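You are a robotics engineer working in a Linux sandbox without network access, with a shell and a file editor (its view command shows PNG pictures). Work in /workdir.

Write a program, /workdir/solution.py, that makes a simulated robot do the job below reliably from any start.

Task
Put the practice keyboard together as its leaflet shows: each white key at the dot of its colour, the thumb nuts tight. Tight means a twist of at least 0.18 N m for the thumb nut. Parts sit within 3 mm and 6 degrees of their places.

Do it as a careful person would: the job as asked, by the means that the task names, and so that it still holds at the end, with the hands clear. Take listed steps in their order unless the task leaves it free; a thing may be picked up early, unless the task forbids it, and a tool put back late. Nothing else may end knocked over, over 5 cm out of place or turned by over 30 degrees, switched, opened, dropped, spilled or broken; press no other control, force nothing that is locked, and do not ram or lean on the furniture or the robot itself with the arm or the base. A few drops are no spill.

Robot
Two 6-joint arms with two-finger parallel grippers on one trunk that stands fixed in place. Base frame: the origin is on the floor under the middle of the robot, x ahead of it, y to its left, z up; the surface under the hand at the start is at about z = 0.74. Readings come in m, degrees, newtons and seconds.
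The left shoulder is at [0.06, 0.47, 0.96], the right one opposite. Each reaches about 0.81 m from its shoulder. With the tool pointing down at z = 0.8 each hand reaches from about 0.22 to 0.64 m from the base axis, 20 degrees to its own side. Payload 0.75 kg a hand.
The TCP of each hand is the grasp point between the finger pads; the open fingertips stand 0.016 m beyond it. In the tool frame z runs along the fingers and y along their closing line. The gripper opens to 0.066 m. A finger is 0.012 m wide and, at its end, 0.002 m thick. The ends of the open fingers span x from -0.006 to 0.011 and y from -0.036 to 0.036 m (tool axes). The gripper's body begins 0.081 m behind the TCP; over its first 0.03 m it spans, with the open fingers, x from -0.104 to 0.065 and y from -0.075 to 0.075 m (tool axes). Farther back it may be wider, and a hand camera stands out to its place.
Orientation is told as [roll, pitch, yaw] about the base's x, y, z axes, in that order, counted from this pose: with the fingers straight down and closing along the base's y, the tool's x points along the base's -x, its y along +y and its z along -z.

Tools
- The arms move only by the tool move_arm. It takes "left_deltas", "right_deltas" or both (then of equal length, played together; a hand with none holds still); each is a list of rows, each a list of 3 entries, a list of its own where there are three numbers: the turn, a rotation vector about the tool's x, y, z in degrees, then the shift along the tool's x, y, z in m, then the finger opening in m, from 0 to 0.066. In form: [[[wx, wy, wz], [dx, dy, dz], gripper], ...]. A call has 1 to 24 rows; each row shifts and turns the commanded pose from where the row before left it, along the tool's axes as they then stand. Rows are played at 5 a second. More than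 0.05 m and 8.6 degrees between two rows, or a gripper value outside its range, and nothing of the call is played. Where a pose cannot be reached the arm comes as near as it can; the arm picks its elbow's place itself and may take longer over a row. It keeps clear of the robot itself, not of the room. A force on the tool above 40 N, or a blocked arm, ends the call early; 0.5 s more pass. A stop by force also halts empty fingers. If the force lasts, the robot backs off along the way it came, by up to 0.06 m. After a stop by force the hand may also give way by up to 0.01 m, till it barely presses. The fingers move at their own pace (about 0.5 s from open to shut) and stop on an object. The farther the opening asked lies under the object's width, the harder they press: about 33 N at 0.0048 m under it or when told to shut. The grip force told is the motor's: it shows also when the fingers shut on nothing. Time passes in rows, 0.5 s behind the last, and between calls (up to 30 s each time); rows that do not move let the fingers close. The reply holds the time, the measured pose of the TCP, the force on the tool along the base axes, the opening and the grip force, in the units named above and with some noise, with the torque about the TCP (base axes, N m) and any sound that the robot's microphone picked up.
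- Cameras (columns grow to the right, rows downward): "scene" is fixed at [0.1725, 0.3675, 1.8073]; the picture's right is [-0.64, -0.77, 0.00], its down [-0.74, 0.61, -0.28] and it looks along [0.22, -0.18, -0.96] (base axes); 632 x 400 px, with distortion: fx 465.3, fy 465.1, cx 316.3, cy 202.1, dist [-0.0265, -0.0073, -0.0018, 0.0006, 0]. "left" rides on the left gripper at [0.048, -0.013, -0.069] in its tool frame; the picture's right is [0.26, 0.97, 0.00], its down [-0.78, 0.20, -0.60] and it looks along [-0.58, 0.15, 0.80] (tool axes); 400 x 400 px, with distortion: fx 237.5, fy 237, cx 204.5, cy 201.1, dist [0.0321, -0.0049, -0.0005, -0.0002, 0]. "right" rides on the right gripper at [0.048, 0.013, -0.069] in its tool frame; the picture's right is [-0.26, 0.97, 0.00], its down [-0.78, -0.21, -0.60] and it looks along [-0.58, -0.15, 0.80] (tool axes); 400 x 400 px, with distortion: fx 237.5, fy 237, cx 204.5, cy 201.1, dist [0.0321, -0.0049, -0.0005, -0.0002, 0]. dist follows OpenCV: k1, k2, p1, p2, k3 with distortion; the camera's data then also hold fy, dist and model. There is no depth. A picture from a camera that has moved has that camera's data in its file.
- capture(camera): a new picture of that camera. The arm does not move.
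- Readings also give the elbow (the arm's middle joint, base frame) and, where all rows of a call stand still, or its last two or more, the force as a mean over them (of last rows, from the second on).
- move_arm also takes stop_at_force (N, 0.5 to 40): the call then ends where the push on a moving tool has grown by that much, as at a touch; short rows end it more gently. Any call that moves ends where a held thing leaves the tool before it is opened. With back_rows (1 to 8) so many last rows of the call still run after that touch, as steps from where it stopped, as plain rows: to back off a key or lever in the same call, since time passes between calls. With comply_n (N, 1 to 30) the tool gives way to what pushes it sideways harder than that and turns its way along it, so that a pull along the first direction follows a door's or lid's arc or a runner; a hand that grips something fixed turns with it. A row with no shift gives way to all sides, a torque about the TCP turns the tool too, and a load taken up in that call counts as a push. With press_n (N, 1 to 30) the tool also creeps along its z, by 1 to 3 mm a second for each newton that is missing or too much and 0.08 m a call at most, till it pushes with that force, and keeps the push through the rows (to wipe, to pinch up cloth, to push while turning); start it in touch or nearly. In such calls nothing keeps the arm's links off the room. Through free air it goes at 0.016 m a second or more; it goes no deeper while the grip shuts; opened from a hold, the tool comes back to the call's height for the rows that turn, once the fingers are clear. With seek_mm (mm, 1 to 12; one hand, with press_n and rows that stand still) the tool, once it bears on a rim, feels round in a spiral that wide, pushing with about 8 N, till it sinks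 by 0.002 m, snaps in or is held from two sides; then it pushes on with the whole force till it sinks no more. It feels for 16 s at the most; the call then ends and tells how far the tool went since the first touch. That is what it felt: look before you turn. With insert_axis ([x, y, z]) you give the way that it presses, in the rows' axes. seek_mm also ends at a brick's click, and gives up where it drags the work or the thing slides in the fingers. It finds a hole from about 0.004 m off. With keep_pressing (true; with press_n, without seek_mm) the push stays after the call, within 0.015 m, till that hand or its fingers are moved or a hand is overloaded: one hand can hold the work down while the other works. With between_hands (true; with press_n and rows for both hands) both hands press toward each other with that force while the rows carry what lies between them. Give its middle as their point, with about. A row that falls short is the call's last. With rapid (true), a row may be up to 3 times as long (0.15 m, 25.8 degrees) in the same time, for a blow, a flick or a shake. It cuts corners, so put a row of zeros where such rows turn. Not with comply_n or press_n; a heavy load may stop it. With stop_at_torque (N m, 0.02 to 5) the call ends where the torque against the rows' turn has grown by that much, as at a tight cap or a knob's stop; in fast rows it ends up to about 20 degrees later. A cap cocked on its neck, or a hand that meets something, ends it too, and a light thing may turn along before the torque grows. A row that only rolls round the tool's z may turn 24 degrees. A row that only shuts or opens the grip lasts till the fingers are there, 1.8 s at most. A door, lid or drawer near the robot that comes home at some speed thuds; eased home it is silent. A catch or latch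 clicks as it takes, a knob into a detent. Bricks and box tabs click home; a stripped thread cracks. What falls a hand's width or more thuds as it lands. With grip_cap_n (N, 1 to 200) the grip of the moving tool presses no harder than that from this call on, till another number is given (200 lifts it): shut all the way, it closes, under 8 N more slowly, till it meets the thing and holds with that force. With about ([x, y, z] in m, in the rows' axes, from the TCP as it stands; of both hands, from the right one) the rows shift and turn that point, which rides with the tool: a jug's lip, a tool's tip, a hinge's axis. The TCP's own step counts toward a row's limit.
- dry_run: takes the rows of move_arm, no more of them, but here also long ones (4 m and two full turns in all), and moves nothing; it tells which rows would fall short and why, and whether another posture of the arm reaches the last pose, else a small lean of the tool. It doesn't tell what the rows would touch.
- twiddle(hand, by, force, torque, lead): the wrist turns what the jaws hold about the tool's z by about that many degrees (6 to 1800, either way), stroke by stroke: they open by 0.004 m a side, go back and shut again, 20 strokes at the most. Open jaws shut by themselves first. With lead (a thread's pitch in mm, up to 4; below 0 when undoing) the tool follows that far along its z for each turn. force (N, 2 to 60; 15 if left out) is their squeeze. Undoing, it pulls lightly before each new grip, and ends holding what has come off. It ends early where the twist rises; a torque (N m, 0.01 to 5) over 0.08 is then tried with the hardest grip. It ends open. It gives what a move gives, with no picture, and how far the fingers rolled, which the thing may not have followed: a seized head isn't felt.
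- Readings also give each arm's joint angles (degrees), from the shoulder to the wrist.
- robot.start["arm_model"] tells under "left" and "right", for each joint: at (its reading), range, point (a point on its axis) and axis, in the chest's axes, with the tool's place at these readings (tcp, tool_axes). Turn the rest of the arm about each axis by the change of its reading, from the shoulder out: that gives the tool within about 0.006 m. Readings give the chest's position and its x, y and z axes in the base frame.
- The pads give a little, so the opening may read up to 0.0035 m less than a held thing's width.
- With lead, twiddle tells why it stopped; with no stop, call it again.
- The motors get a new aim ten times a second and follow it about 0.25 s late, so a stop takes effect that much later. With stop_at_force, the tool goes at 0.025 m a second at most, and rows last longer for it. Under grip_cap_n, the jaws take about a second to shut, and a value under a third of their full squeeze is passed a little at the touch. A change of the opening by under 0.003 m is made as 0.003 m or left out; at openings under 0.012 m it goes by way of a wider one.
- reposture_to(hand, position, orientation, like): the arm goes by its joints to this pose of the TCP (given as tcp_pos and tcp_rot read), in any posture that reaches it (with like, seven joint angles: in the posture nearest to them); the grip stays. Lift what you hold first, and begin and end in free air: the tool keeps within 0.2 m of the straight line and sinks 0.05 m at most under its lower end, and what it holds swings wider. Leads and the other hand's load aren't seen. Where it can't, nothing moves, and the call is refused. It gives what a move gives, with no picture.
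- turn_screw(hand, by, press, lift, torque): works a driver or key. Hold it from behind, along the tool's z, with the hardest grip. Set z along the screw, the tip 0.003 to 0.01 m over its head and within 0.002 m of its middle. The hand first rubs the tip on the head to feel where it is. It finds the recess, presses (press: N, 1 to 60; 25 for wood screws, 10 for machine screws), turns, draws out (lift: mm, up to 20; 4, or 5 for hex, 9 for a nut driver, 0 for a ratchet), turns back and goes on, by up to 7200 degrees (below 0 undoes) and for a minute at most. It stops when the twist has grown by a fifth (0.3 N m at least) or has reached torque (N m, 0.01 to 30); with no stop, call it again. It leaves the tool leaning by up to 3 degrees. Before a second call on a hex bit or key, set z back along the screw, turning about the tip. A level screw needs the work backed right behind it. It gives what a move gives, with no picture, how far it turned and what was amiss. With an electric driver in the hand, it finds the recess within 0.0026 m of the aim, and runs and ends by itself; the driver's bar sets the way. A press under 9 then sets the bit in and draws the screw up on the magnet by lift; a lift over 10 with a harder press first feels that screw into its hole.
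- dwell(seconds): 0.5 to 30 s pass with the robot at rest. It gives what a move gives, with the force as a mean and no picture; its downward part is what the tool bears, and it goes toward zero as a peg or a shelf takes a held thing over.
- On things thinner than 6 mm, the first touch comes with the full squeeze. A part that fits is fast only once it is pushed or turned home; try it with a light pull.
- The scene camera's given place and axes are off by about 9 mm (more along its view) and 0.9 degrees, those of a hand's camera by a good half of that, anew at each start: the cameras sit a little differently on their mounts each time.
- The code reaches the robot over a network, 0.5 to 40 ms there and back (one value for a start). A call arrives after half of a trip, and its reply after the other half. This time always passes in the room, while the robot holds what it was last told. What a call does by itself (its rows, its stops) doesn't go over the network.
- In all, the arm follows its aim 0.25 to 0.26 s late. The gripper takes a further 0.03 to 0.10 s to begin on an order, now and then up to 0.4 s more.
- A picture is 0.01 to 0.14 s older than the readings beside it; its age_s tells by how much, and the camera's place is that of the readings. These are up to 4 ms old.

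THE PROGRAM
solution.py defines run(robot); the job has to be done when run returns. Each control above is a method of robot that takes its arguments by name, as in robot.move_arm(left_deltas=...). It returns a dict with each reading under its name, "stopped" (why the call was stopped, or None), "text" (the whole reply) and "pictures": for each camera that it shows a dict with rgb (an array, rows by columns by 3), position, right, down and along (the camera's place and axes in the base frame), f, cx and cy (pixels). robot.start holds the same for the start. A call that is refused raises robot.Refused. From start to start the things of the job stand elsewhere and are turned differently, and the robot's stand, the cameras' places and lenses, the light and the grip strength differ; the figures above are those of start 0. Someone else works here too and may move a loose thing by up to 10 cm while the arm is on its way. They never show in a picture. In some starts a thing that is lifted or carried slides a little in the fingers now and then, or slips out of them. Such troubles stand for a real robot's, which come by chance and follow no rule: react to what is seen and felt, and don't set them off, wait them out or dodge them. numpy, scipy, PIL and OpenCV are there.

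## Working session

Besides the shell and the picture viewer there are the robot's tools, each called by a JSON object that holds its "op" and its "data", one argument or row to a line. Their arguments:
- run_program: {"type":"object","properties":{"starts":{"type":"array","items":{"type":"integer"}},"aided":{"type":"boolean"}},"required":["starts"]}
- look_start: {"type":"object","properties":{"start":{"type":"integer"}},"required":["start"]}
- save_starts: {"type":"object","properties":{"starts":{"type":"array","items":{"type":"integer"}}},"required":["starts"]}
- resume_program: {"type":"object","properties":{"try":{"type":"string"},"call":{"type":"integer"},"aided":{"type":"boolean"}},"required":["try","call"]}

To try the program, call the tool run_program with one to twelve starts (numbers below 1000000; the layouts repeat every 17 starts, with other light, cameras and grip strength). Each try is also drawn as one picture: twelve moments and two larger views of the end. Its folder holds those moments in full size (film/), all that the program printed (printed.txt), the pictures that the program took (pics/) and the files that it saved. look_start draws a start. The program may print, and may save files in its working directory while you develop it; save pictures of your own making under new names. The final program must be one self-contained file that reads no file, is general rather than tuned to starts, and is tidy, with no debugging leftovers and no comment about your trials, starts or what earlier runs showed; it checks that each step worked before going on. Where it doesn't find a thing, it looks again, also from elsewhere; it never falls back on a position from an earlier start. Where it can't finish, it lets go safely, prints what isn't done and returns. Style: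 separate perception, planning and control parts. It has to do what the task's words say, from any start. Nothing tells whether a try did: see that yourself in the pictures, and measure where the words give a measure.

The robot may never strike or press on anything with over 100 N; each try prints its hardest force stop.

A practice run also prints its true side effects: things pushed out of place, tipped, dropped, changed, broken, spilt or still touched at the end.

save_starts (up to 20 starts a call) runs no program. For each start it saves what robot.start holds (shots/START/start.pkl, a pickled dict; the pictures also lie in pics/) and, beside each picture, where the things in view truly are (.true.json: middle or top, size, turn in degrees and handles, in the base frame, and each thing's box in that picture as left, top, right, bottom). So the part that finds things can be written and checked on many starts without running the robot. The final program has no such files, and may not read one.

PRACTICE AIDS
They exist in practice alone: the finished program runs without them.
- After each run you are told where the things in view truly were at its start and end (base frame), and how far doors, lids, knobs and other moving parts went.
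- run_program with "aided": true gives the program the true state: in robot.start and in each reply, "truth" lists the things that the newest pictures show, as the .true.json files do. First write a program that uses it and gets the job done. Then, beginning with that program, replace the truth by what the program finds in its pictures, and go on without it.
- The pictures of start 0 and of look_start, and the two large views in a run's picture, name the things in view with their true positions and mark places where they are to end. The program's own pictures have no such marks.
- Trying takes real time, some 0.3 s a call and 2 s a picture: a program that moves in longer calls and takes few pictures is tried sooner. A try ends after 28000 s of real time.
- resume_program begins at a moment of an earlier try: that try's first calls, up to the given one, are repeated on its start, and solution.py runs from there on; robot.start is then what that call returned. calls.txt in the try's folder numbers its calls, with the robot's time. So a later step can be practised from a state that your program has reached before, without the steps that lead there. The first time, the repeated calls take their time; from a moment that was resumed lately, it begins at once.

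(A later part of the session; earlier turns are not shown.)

```bash
cd /workdir; sed -n 1,520p solution.py
```

```text
"""Puts the practice keyboard together: white keys, sharps, cheek blocks, key stop rail and thumb nuts."""

import collections
import functools
import itertools
import math

import cv2
import numpy as np
from scipy import ndimage
from scipy.linalg import block_diag
from scipy.spatial import KDTree
from scipy.spatial.transform import Rotation


# ======================================================================
# Rigid motions (4 x 4 matrices; millimetres and radians)
# ======================================================================

DEG = np.pi / 180
UP = np.array([0.0, 0.0, 1.0])


def pose(rotation=None, position=(0, 0, 0)):
    matrix = np.eye(4)
    if rotation is not None:
        matrix[:3, :3] = rotation
    matrix[:3, 3] = position
    return matrix


def shift(x=0.0, y=0.0, z=0.0):
    return pose(position=(x, y, z))


def turn_x(angle):
    c, s = math.cos(angle), math.sin(angle)
    return np.array([[1, 0, 0, 0], [0, c, -s, 0], [0, s, c, 0], [0, 0, 0, 1.0]])


def turn_y(angle):
    c, s = math.cos(angle), math.sin(angle)
    return np.array([[c, 0, s, 0], [0, 1, 0, 0], [-s, 0, c, 0], [0, 0, 0, 1.0]])


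def turn_z(angle):
    c, s = math.cos(angle), math.sin(angle)
    return np.array([[c, -s, 0, 0], [s, c, 0, 0], [0, 0, 1, 0], [0, 0, 0, 1.0]])


def inverse(frame):
    return pose(frame[:3, :3].T, -frame[:3, :3].T @ frame[:3, 3])


def rigid(frame):
    """The same frame with its rounding errors taken out."""
    rotation = frame[:3, :3]
    return pose(1.5 * rotation - 0.5 * rotation @ rotation.T @ rotation, frame[:3, 3])


def apply(frame, points):
    return np.asarray(points) @ frame[:3, :3].T + frame[:3, 3]


def from_twist(twist):
    """The motion given by three shifts and a rotation vector."""
    return pose(cv2.Rodrigues(np.asarray(twist[3:], float))[0], twist[:3])


def to_twist(frame):
    return np.r_[frame[:3, 3], Rotation.from_matrix(frame[:3, :3]).as_rotvec()]


def blend(start, end, share):
    return start @ from_twist(share * to_twist(inverse(start) @ end))


def heading(frame):
    return math.atan2(frame[1, 0], frame[0, 0])


def quarter_turns(frame):
    """How far a frame is rolled about its x axis, in quarter turns from -1 to 2."""
    return (round(math.atan2(frame[2, 1], frame[2, 2]) / (np.pi / 2)) + 1) % 4 - 1


def wrap(angle):
    return (angle + np.pi) % (2 * np.pi) - np.pi


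def unit(vectors):
    return vectors / (np.linalg.norm(vectors, axis=-1, keepdims=True) + 1e-12)


# ======================================================================
# The kit: what each part looks like and where it belongs
# ======================================================================

# Each material's log brightness, red over green and blue over green when it faces up, then the spread of the three.
LOOKS = {
    "anything": (4.50, -0.03, -0.03, 0.80, 0.30, 0.30),
    "mat": (4.30, -0.18, 0.08, 0.50, 0.07, 0.06),
    "walnut": (4.36, 0.28, -0.20, 0.30, 0.09, 0.08),
    "maple": (5.10, 0.17, -0.33, 0.25, 0.07, 0.09),
    "white": (5.42, -0.01, -0.03, 0.20, 0.05, 0.06),
    "black": (3.90, -0.03, 0.00, 0.35, 0.05, 0.05),
    "steel": (4.90, 0.02, -0.03, 0.50, 0.08, 0.07),
    "hole": (3.30, 0.24, -0.30, 0.55, 0.22, 0.25),
    "bore": (3.30, 0.35, -0.55, 0.50, 0.40, 0.30),
    "felt": (4.55, -0.41, -0.43, 0.30, 0.13, 0.13),
    "crimson": (4.15, 0.85, 0.04, 0.30, 0.18, 0.08),
    "red": (4.55, 0.72, -0.04, 0.35, 0.20, 0.08),
    "brass": (4.65, 0.16, -0.78, 0.40, 0.09, 0.20),
    "lead": (4.76, -0.03, 0.03, 0.30, 0.07, 0.09),
    "do": (4.65, 0.85, -0.03, 0.30, 0.20, 0.09),
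    "re": (4.85, 0.50, -0.62, 0.30, 0.11, 0.18),
    "mi": (4.98, 0.16, -0.90, 0.30, 0.08, 0.25),
    "fa": (4.58, -0.48, -0.42, 0.30, 0.15, 0.13),
    "sol": (4.66, -0.70, 0.01, 0.30, 0.20, 0.08),
    "la": (4.56, -0.36, 0.48, 0.30, 0.12, 0.15),
    "si": (4.62, 0.33, 0.50, 0.30, 0.12, 0.15),
}
MATERIAL = {name: index for index, name in enumerate(LOOKS)}
BOX, ROD, BALL = range(3)

SHINY = (MATERIAL["steel"], MATERIAL["brass"])


def box(material, x, y, z):
    return BOX, MATERIAL[material], (x[0], y[0], z[0]), (x[1], y[1], z[1])


def rod(material, x, y, radius, z):
    return ROD, MATERIAL[material], (x - radius, y - radius, z[0]), (x + radius, y + radius, z[1])


def pin(material, x, y, radius, z):
    """An upright rod with a round top."""
    ball = (BALL,) + rod(material, x, y, radius, (z[1] - 2 * radius, z[1]))[1:]
    return [rod(material, x, y, radius, (z[0], z[1] - radius)), ball]


def around(middle, width):
    return middle - width / 2, middle + width / 2


class Shape:
    """A union of boxes, upright rods and balls, with points along its outlines."""

    def __init__(self, solids):
        self.kind, self.material, self.low, self.high = (np.array(column) for column in zip(*solids))
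        self.bounds = np.array([self.low.min(0), self.high.max(0)], float)
        self.middle, self.size = self.bounds.mean(0), self.bounds[1] - self.bounds[0]
        self.corners = np.array(list(itertools.product(*self.bounds.T)))
        rows = np.array([(index, *row) for index in range(len(solids)) for row in self._outline(index)])
        self.edge_solid, self.edge_rank = rows[:, 0].astype(int), rows[:, 1].astype(int)
        self.edge_line = np.cumsum(np.diff(self.edge_rank, prepend=0) != 1)
        self.edge_point, self.edge_step, self.edge_radius = rows[:, 2:5], rows[:, 5:8], rows[:, 8]

    def _outline(self, index, spacing=1.2):
        """Yields (rank on its edge, point, step to the next, radius of a rounded limb)."""
        low, high, kind = self.low[index], self.high[index], self.kind[index]
        size, middle = high - low, (low + high) / 2

        def line(start, axis, radius=0.0):
            count = int(size[axis] / spacing)
            step = np.eye(3)[axis] * size[axis] / max(count, 1)
            for k in range(count if count > 1 else 0):
                yield (k - count // 2, *(start + (k + 0.5) * step), *step, radius)

        if kind == BOX:
            for axis, a, b in itertools.product(range(3), (0, 1), (0, 1)):
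                yield from line(low + np.roll((0, a, b), axis) * size, axis)
        elif kind == ROD:
            radius = size[0] / 2
            count = 8 * int(np.ceil(2 * np.pi * radius / spacing / 8))
            for z, k in itertools.product((low[2], high[2]), range(count)):
                c, s = radius * math.cos(2 * np.pi * k / count), radius * math.sin(2 * np.pi * k / count)
                yield k, middle[0] + c, middle[1] + s, z, -2 * np.pi * s / count, 2 * np.pi * c / count, 0, 0
            for side in (-1, 1):
                yield from line(np.r_[middle[:2], low[2]], 2, side * radius)
        else:
            for step, side in itertools.product(((4, 0, 0), (0, 4, 0), (3, 3, 0), (3, -3, 0)), (-1, 1)):
                yield (0, *middle, *step, side * size[0] / 2)

    def cast(self, origin, rays):
        """For rays from one origin: distance to the first hit (inf for none), its solid and its face."""
        distance = np.full(len(rays), np.inf)
        solid, face = np.zeros(len(rays), int), np.zeros(len(rays), int)
        rays = np.where(np.abs(rays) < 1e-7, 1e-7, rays)
        ends = (self.bounds - origin)[:, None] / rays
        near = np.flatnonzero(ends.min(0).max(1) <= ends.max(0).min(1))
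        if not len(near):
            return distance, solid, face
        d = rays[near].T[:, :, None]
        a, b = (self.low - origin).T[:, None] / d, (self.high - origin).T[:, None] / d
        enter, leave = np.minimum(a, b), np.maximum(a, b)
        curved = np.flatnonzero(self.kind != BOX)
        if len(curved):
            axes = np.ones((len(curved), 3))
            axes[:, 2] = self.kind[curved] == BALL
            centre = ((self.low[curved] + self.high[curved]) / 2 - origin) * axes
            radius = (self.high[curved, 0] - self.low[curved, 0]) / 2
            square, mixed = rays[near] ** 2 @ axes.T, rays[near] @ centre.T
            spare = mixed ** 2 - square * ((centre ** 2).sum(1) - radius ** 2)
            root = np.where(spare > 0, np.sqrt(np.abs(spare)), -1.0)
            enter[:2, :, curved], leave[:2, :, curved] = (mixed - root) / square, (mixed + root) / square
        first = enter.max(0)
        first[(first > leave.min(0)) | (first < 0)] = np.inf
        best, rows = first.argmin(1), np.arange(len(near))
        distance[near], solid[near], face[near] = first[rows, best], best, enter[:, rows, best].argmax(0)
        return distance, solid, face

    def gaps(self, points):
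        """The distance of each point from the solids' boxes; below zero inside."""
        beyond = np.maximum(self.low - points[:, None], points[:, None] - self.high)
        return (np.linalg.norm(np.maximum(beyond, 0), axis=2) + np.minimum(beyond.max(2), 0)).min(1)


# The bed's frame: x away from the player, y to the left, the origin in the middle of its underside.
# A part's frame: x along it, from its front end on, and z up from its underside.
NOTES = ("do", "re", "mi", "fa", "sol", "la", "si")
PIN_PITCH = 13.71
PIN_Y = [(5.5 - k) * PIN_PITCH for k in range(12)]
NOTE_Y = dict(zip(NOTES, (PIN_Y[k] for k in (0, 2, 4, 5, 7, 9, 11))))
SHARP_Y = [PIN_Y[k] for k in (1, 3, 6, 8, 10)]
DOT_Y = {note: (3 - k) * 23.5 for k, note in enumerate(NOTES)}
BED_TOP, KEY_SEAT, KEY_HEIGHT, CHEEK_HEIGHT, RAIL_HEIGHT, NUT_HEIGHT = 16.5, 25.8, 18.0, 36.0, 16.0, 14.0
BALANCE_X, BALANCE_TOP, GUIDE_X, GUIDE_TOP = 19.4, 53.6, 82.5, 47.5
STUD_X, STUD_Y, STUD_TOP, SHANK_TOP, DOWEL_X, DOWEL_TOP = 50.6, 98.0, 84.6, 64.0, -50.2, 30.5
CHEEK_HOLES = (45, 145.8)
THREAD_LENGTH, THREAD_PITCH = 6.0, 1.0
PRINT = 0.03


def bed_shape():
    width = around(0, 165.4)
    solids = [box("walnut", around(0, 243.4), around(0, 222.6), (0, BED_TOP)),
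              box("felt", (-74, -46), width, (BED_TOP, 19.5)),
              box("maple", around(BALANCE_X, 6.5), width, (BED_TOP, KEY_SEAT - 0.3)),
              box("crimson", around(BALANCE_X, 6.5), width, (KEY_SEAT - 0.3, KEY_SEAT)),
              box("maple", (94.6, 110.9), width, (BED_TOP, 26.2)),
              box("felt", (94.6, 110.9), width, (26.2, 26.5))]
    solids += [rod(note, -109.2, y, 9, (BED_TOP - 2, BED_TOP + PRINT)) for note, y in DOT_Y.items()]
    for y in PIN_Y:
        solids += pin("steel", BALANCE_X, y, 1.5, (KEY_SEAT, BALANCE_TOP))
        solids += pin("steel", GUIDE_X, y, 1.5, (BED_TOP, GUIDE_TOP))
    for y in (-STUD_Y, STUD_Y):
        solids += [rod("steel", STUD_X, y, 2.6, (BED_TOP, SHANK_TOP)),
                   rod("steel", STUD_X, y, 2.9, (SHANK_TOP, STUD_TOP))]
        solids += pin("steel", DOWEL_X, y, 2.6, (BED_TOP, DOWEL_TOP))
    return Shape(solids)


def key_fittings(hole_x):
    through = (-PRINT, KEY_HEIGHT + PRINT)
    return [box("hole", around(hole_x, 6.4), around(0, 4.55), through),
            box("hole", around(hole_x + 63, 8.3), around(0, 4.45), through),
            rod("lead", hole_x + 77.1, 0, 4, (KEY_HEIGHT - 2, through[1])),
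            rod("lead", hole_x + 89.1, 0, 4, (KEY_HEIGHT - 2, through[1]))]


def white_key_shape(note):
    head, tail, body = DOT_Y[note] - NOTE_Y[note], around(0, 13), (0, KEY_HEIGHT)
    return Shape([box("white", (0, 44.3), around(head, 21.5), body),
                  box("white", (44.3, 105.2), tail, (KEY_HEIGHT - 0.4, KEY_HEIGHT)),
                  box("maple", (44.3, 105.2), tail, (0, KEY_HEIGHT - 0.4)),
                  box("maple", (105.2, 210), tail, body),
                  rod(note, 16.9, head, 8.8, (KEY_HEIGHT - 2, KEY_HEIGHT + PRINT))] + key_fittings(114.25))


def sharp_shape():
    tail, body = around(0, 12.5), (0, KEY_HEIGHT)
    return Shape([box("black", (0, 58.5), tail, body), box("black", (3, 58.5), around(0, 10), (KEY_HEIGHT, 28.6)),
                  box("maple", (58.5, 163.6), tail, body)] + key_fittings(67.7))


def bar_shape(material, length, width, height, holes):
    return Shape([box(material, (0, length), around(0, width), (0, height))]
                 + [rod("hole", x, 0, radius, (-PRINT, height + PRINT)) for x, radius in holes])


def nut_shape():
    return Shape([rod("brass", 0, 0, 13, (4.1, NUT_HEIGHT - 0.7)), rod("brass", 0, 0, 12.3, (3.4, NUT_HEIGHT)),
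                  rod("brass", 0, 0, 8, (0, 3.4)), rod("bore", 0, 0, 3.35, (-PRINT, NUT_HEIGHT + PRINT))])


SHAPES = {"bed": bed_shape(), **{note: white_key_shape(note) for note in NOTES}, "sharp": sharp_shape(),
          "cheek": bar_shape("walnut", 210, 24.8, CHEEK_HEIGHT, [(x, 3.7) for x in CHEEK_HOLES]),
          "rail": bar_shape("red", 222, 23.8, RAIL_HEIGHT, ((13, 3.85), (209, 3.85))), "nut": nut_shape()}


class Part:
    """One thing of the kit. Its pose is None while it isn't known where the thing is."""

    def __init__(self, name, place=None):
        self.name, self.shape, self.pose = name, SHAPES[name], place
        self.kind = "key" if name in NOTES else name

    @property
    def middle(self):
        return apply(self.pose, self.shape.middle)

    @property
    def upright(self):
        return self.pose[2, 2] > 0.95 if self.kind == "nut" else not quarter_turns(self.pose)

    @property
    def on_edge(self):
        """Whether this is a nut that lies on neither face. It mirrors the room then, and its turn is hard to see."""
        return self.kind == "nut" and abs(self.pose[2, 2]) < 0.95

    @property
    def lowest(self):
        return apply(self.pose, self.shape.corners)[:, 2].min()


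# A step of the leaflet: the part, its seat in the bed's frame, and the pins (x, y, top) that it goes on to.
Step = collections.namedtuple("Step", "name seat pins")


def key_step(name, y, hole_x):
    return Step(name, shift(BALANCE_X - hole_x, y, KEY_SEAT), ((BALANCE_X, y, BALANCE_TOP), (GUIDE_X, y, GUIDE_TOP)))


STUDS = ((STUD_X, STUD_Y, STUD_TOP), (STUD_X, -STUD_Y, STUD_TOP))
RAIL_SEAT = BED_TOP + CHEEK_HEIGHT
STEPS = ([key_step(note, y, 114.25) for note, y in NOTE_Y.items()]
         + [key_step("sharp", y, 67.7) for y in SHARP_Y]
         + [Step("cheek", shift(DOWEL_X - CHEEK_HOLES[0], stud[1], BED_TOP), (stud, (DOWEL_X, stud[1], DOWEL_TOP)))
            for stud in STUDS]
         + [Step("rail", shift(STUD_X, -111, RAIL_SEAT) @ turn_z(np.pi / 2), STUDS)]
         + [Step("nut", shift(*stud[:2], RAIL_SEAT + RAIL_HEIGHT), (stud,)) for stud in STUDS])
TABLE, MAT_THICKNESS = 740.0, 9.0


# ======================================================================
# The arms' geometry
# ======================================================================

UPPER_ARM, FOREARM, HAND = (59.55, 0.0, 300.0), 300.0, 199.7
FINGERS_DOWN = np.diag([-1.0, 1.0, -1.0, 1.0])
FINGER_TIP = 16.0
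WIDE_OPEN = 66.0


def wrist_of(tool):
    return tool[:3, 3] - HAND * tool[:3, 2]


class Kinematics:
    """One arm's geometry, with the errors of its joint readings and of its camera's mount."""

    # Spread of the joints' offsets (degrees), of their sag (degrees per metre of lever) and of the mount (mm, degrees).
    ERROR_SPREAD = np.array([2.0] * 6 + [0.5] * 3 + [4, 4, 9, 0.6, 0.6, 0.6])
    LEAST_WRIST_BEND = 17 * DEG

    def __init__(self, model, chest):
        def real(name):
            return np.delete(np.array(model[name], float), 2, 0)

        self.shoulder = 1000 * (real("point")[1] + chest)
        self.signs = np.ones(6)
        self.signs[[0, 3, 5]] = np.sign(real("axis")[0, 2])
        self.limits = real("range") * DEG
        self.limits[4, 0] = self.LEAST_WRIST_BEND
        self.errors = np.zeros(len(self.ERROR_SPREAD))
        self.told_mount = np.eye(4)

    def forward(self, joints):
        upper = shift(*self.shoulder) @ turn_z(joints[0]) @ turn_y(joints[1]) @ shift(*UPPER_ARM)
        wrist = upper @ turn_y(joints[2] - np.pi / 2) @ shift(FOREARM) @ turn_x(joints[3]) @ turn_y(joints[4])
        return wrist @ turn_x(joints[5]) @ shift(HAND) @ turn_y(np.pi / 2)

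    def backward(self, tool):
        """The joint angles of a tool pose, elbow up; None beyond the stretched arm."""
        wrist = wrist_of(tool) - self.shoulder
        span, upper = math.hypot(*wrist), math.hypot(*UPPER_ARM)
        if not 50 < span < upper + FOREARM:
            return None
        waist, rise = math.atan2(wrist[1], wrist[0]), math.asin(wrist[2] / span)
        at_shoulder = math.acos((upper ** 2 + span ** 2 - FOREARM ** 2) / (2 * upper * span))
        slope = math.acos((FOREARM ** 2 + span ** 2 - upper ** 2) / (2 * FOREARM * span)) - rise
        shoulder = math.atan2(UPPER_ARM[2], UPPER_ARM[0]) - rise - at_shoulder
        rest = (turn_z(waist) @ turn_y(slope)).T @ tool @ turn_y(-np.pi / 2)
        return np.array([waist, shoulder, slope - shoulder + np.pi / 2, math.atan2(rest[1, 0], -rest[2, 0]),
                         math.acos(min(1.0, rest[0, 0])), math.atan2(rest[0, 1], rest[0, 2])])

    def _misreading(self, joints):
        slope = joints[1] + joints[2] - np.pi / 2
        hand = 0.1 * math.cos(slope + joints[4])
        forearm = 0.45 * math.cos(slope) + hand
        sag = self.errors[6:9] * (0.8 * math.sin(joints[1] + 0.2) + forearm - 1, forearm - 0.3, hand)
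        return (self.errors[:6] + (0, sag[0], sag[1], 0, sag[2], 0)) * DEG

    def tool(self, joints):
        """Where the tool truly is at these joint readings."""
        return self.forward(joints + self._misreading(joints))

    def joints(self, tool, margin=0.0):
        """The joint readings that truly give this tool pose, or None. The margin is in degrees."""
        joints = self.backward(tool)
        if joints is None:
            return None
        joints = joints - self._misreading(joints - self._misreading(joints))
        room = np.minimum(joints - self.limits[:, 0], self.limits[:, 1] - joints) / DEG
        wanted = np.array([2, 1.2, 18, 2, 2, 1.5]) + margin * np.array([1, 1, 2, 1, 1, 1])
        return joints if (room > wanted).all() else None

    @property
    def mount(self):
        return self.told_mount @ from_twist(self.errors[9:] * (1, 1, 1, DEG, DEG, DEG))

    def camera(self, joints):
        return self.tool(joints) @ self.mount


# A finger's outline from its tip up: z, then its span in x and its thickness, in the tool's frame.
FINGER = np.array([(15, -2, 8.5, 2.5), (-48, -10.5, 26, 20), (-59, -12, 33.5, 22), (-80, -12, 27.5, 22)], float)
PAD_MIDDLE, PAD_GIVE = 3.0, 0.7
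HAND_BLOCKS = (((35, 68), (-30, 30), (-111, -62)), ((-35, 35), (-75, 75), (-111, -81)),
               ((-106, -35), (-25, 25), (-140, -92)), ((-30, 30), (-35, 35), (-220, -111)))


def finger_slice(z, opening, side):
    """The two opposite corners of a cut through one finger."""
    left, right, thickness = (np.interp(-z, -FINGER[:, 0], FINGER[:, k]) for k in (1, 2, 3))
    pad = opening / 2 + PAD_GIVE
    return (left, right), (side * pad, side * (pad + thickness)), (z, z)


def finger_gaps(points, opening):
    """How far points in the tool's frame are from the fingers."""
    x, y, z = points.T
    (left, right), (inner, outer), _ = finger_slice(z, opening, 1)
    beyond = np.array([np.maximum(left - x, x - right), np.maximum(inner - abs(y), abs(y) - outer), z - FINGER[0, 0]])
    return np.linalg.norm(np.maximum(beyond, 0), axis=0)


def box_skin(spans, spacing):
    """Points all over the faces of a box."""
    axes = [np.linspace(low, high, int(np.ceil(abs(high - low) / spacing)) + 1) for low, high in spans]
    grid = np.array(list(itertools.product(*axes)))
    return grid[((grid == grid[0]) | (grid == grid[-1])).any(1)]


@functools.lru_cache(maxsize=None)
def hand_points(opening):
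    """Points on the hand, and how much more room than the fingertips each of them should be given."""
    fingers = [box_skin(finger_slice(z, opening, side), 4 if z > -10 else 9)
               for z in (15, 11, 7, 2, -4, -12, -21, -30, -39, -48, -59, -70) for side in (-1, 1)]
    points = np.concatenate(fingers + [box_skin(spans, 16) for spans in HAND_BLOCKS])
    return points, np.interp(-points[:, 2], (-15, 0, 60, 80), (0, 0.5, 4, 7))


# ======================================================================
# Perception: fitting known shapes to the edges in a picture
# ======================================================================

TINT_MEAN = np.array([look[:3] for look in LOOKS.values()])
TINT_SPREAD = np.array([look[3:] for look in LOOKS.values()])


def tint(rgb):
    """Log brightness, red over green and blue over green."""
    logs = np.log(rgb + np.float32(8))
    red, green, blue = logs[..., 0], logs[..., 1], logs[..., 2]
    return np.stack([(red + green + blue) / 3, red - green, blue - green], -1)


def expected_tint(material, shade):
    """The mean and the spread of a material's tint; shade runs from 0 (facing up) to 1 (facing sideways)."""
    shade = shade[..., None] * (1, 0, 0)
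    darker = np.where(material == MATERIAL["walnut"], 0.25, 0.7)[..., None]
    return TINT_MEAN[material] - darker * shade, TINT_SPREAD[material] + 0.15 * shade


def tint_misfit(tints, material, shade):
    """How far tints are from a material's, in squared spreads. Glare and over-exposure wash a colour out."""
    mean, spread = (np.float32(value) for value in expected_tint(material, shade))
    excess = tints[..., :1] - mean[..., :1]
    chroma = tints[..., 1:] - mean[..., 1:] * np.exp(-np.maximum(excess, 0))
    return (excess[..., 0] / spread[..., 0]) ** 2 + ((chroma / spread[..., 1:]) ** 2).sum(-1)


class View:
    """One picture, the place of its camera and the pixels that the fingers leave free."""

    def __init__(self, picture, kinematics, joints, gain):
        self.rgb, self.gain = np.ascontiguousarray(picture["rgb"], np.uint8), gain
        self.kinematics, self.joints = kinematics, joints
        self.focal = np.array([picture["f"], picture.get("fy", picture["f"])], float)
        self.centre = np.array([picture["cx"], picture["cy"]], float)
        self.distortion = np.array(picture.get("dist", np.zeros(5)), float)
        self.pose = kinematics.camera(joints)
        self.free = np.ones(self.rgb.shape[:2], np.uint8)

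    @staticmethod
    def told_pose(picture):
        axes = np.column_stack([picture["right"], picture["down"], picture["along"]])
        return pose(Rotation.from_matrix(axes).as_matrix(), 1000 * np.asarray(picture["position"]))

    def project(self, points):
        local = apply(inverse(self.pose), points)
        depth = np.maximum(local[..., 2], 1e-3 + np.hypot(local[..., 0], local[..., 1]) / 6)
        x, y = local[..., 0] / depth, local[..., 1] / depth
        k1, k2, p1, p2, _ = self.distortion
        r2 = np.minimum(x * x + y * y, 2.0)
        gain = 1 + k1 * r2 + k2 * r2 * r2
        bent = [x * gain + 2 * p1 * x * y + p2 * (r2 + 2 * x * x), y * gain + p1 * (r2 + 2 * y * y) + 2 * p2 * x * y]
        return np.stack(bent, -1) * self.focal + self.centre

    def rays(self, pixels):
        flat = (np.asarray(pixels, float).reshape(-1, 1, 2) - self.centre) / self.focal
        flat = cv2.undistortPoints(flat, np.eye(3), self.distortion)[:, 0]
        return unit(np.c_[flat, np.ones(len(flat))]) @ self.pose[:3, :3].T

    def shows(self, pixels):
        height, width = self.free.shape
        u, v = np.rint(pixels[..., 0]).astype(int), np.rint(pixels[..., 1]).astype(int)
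```

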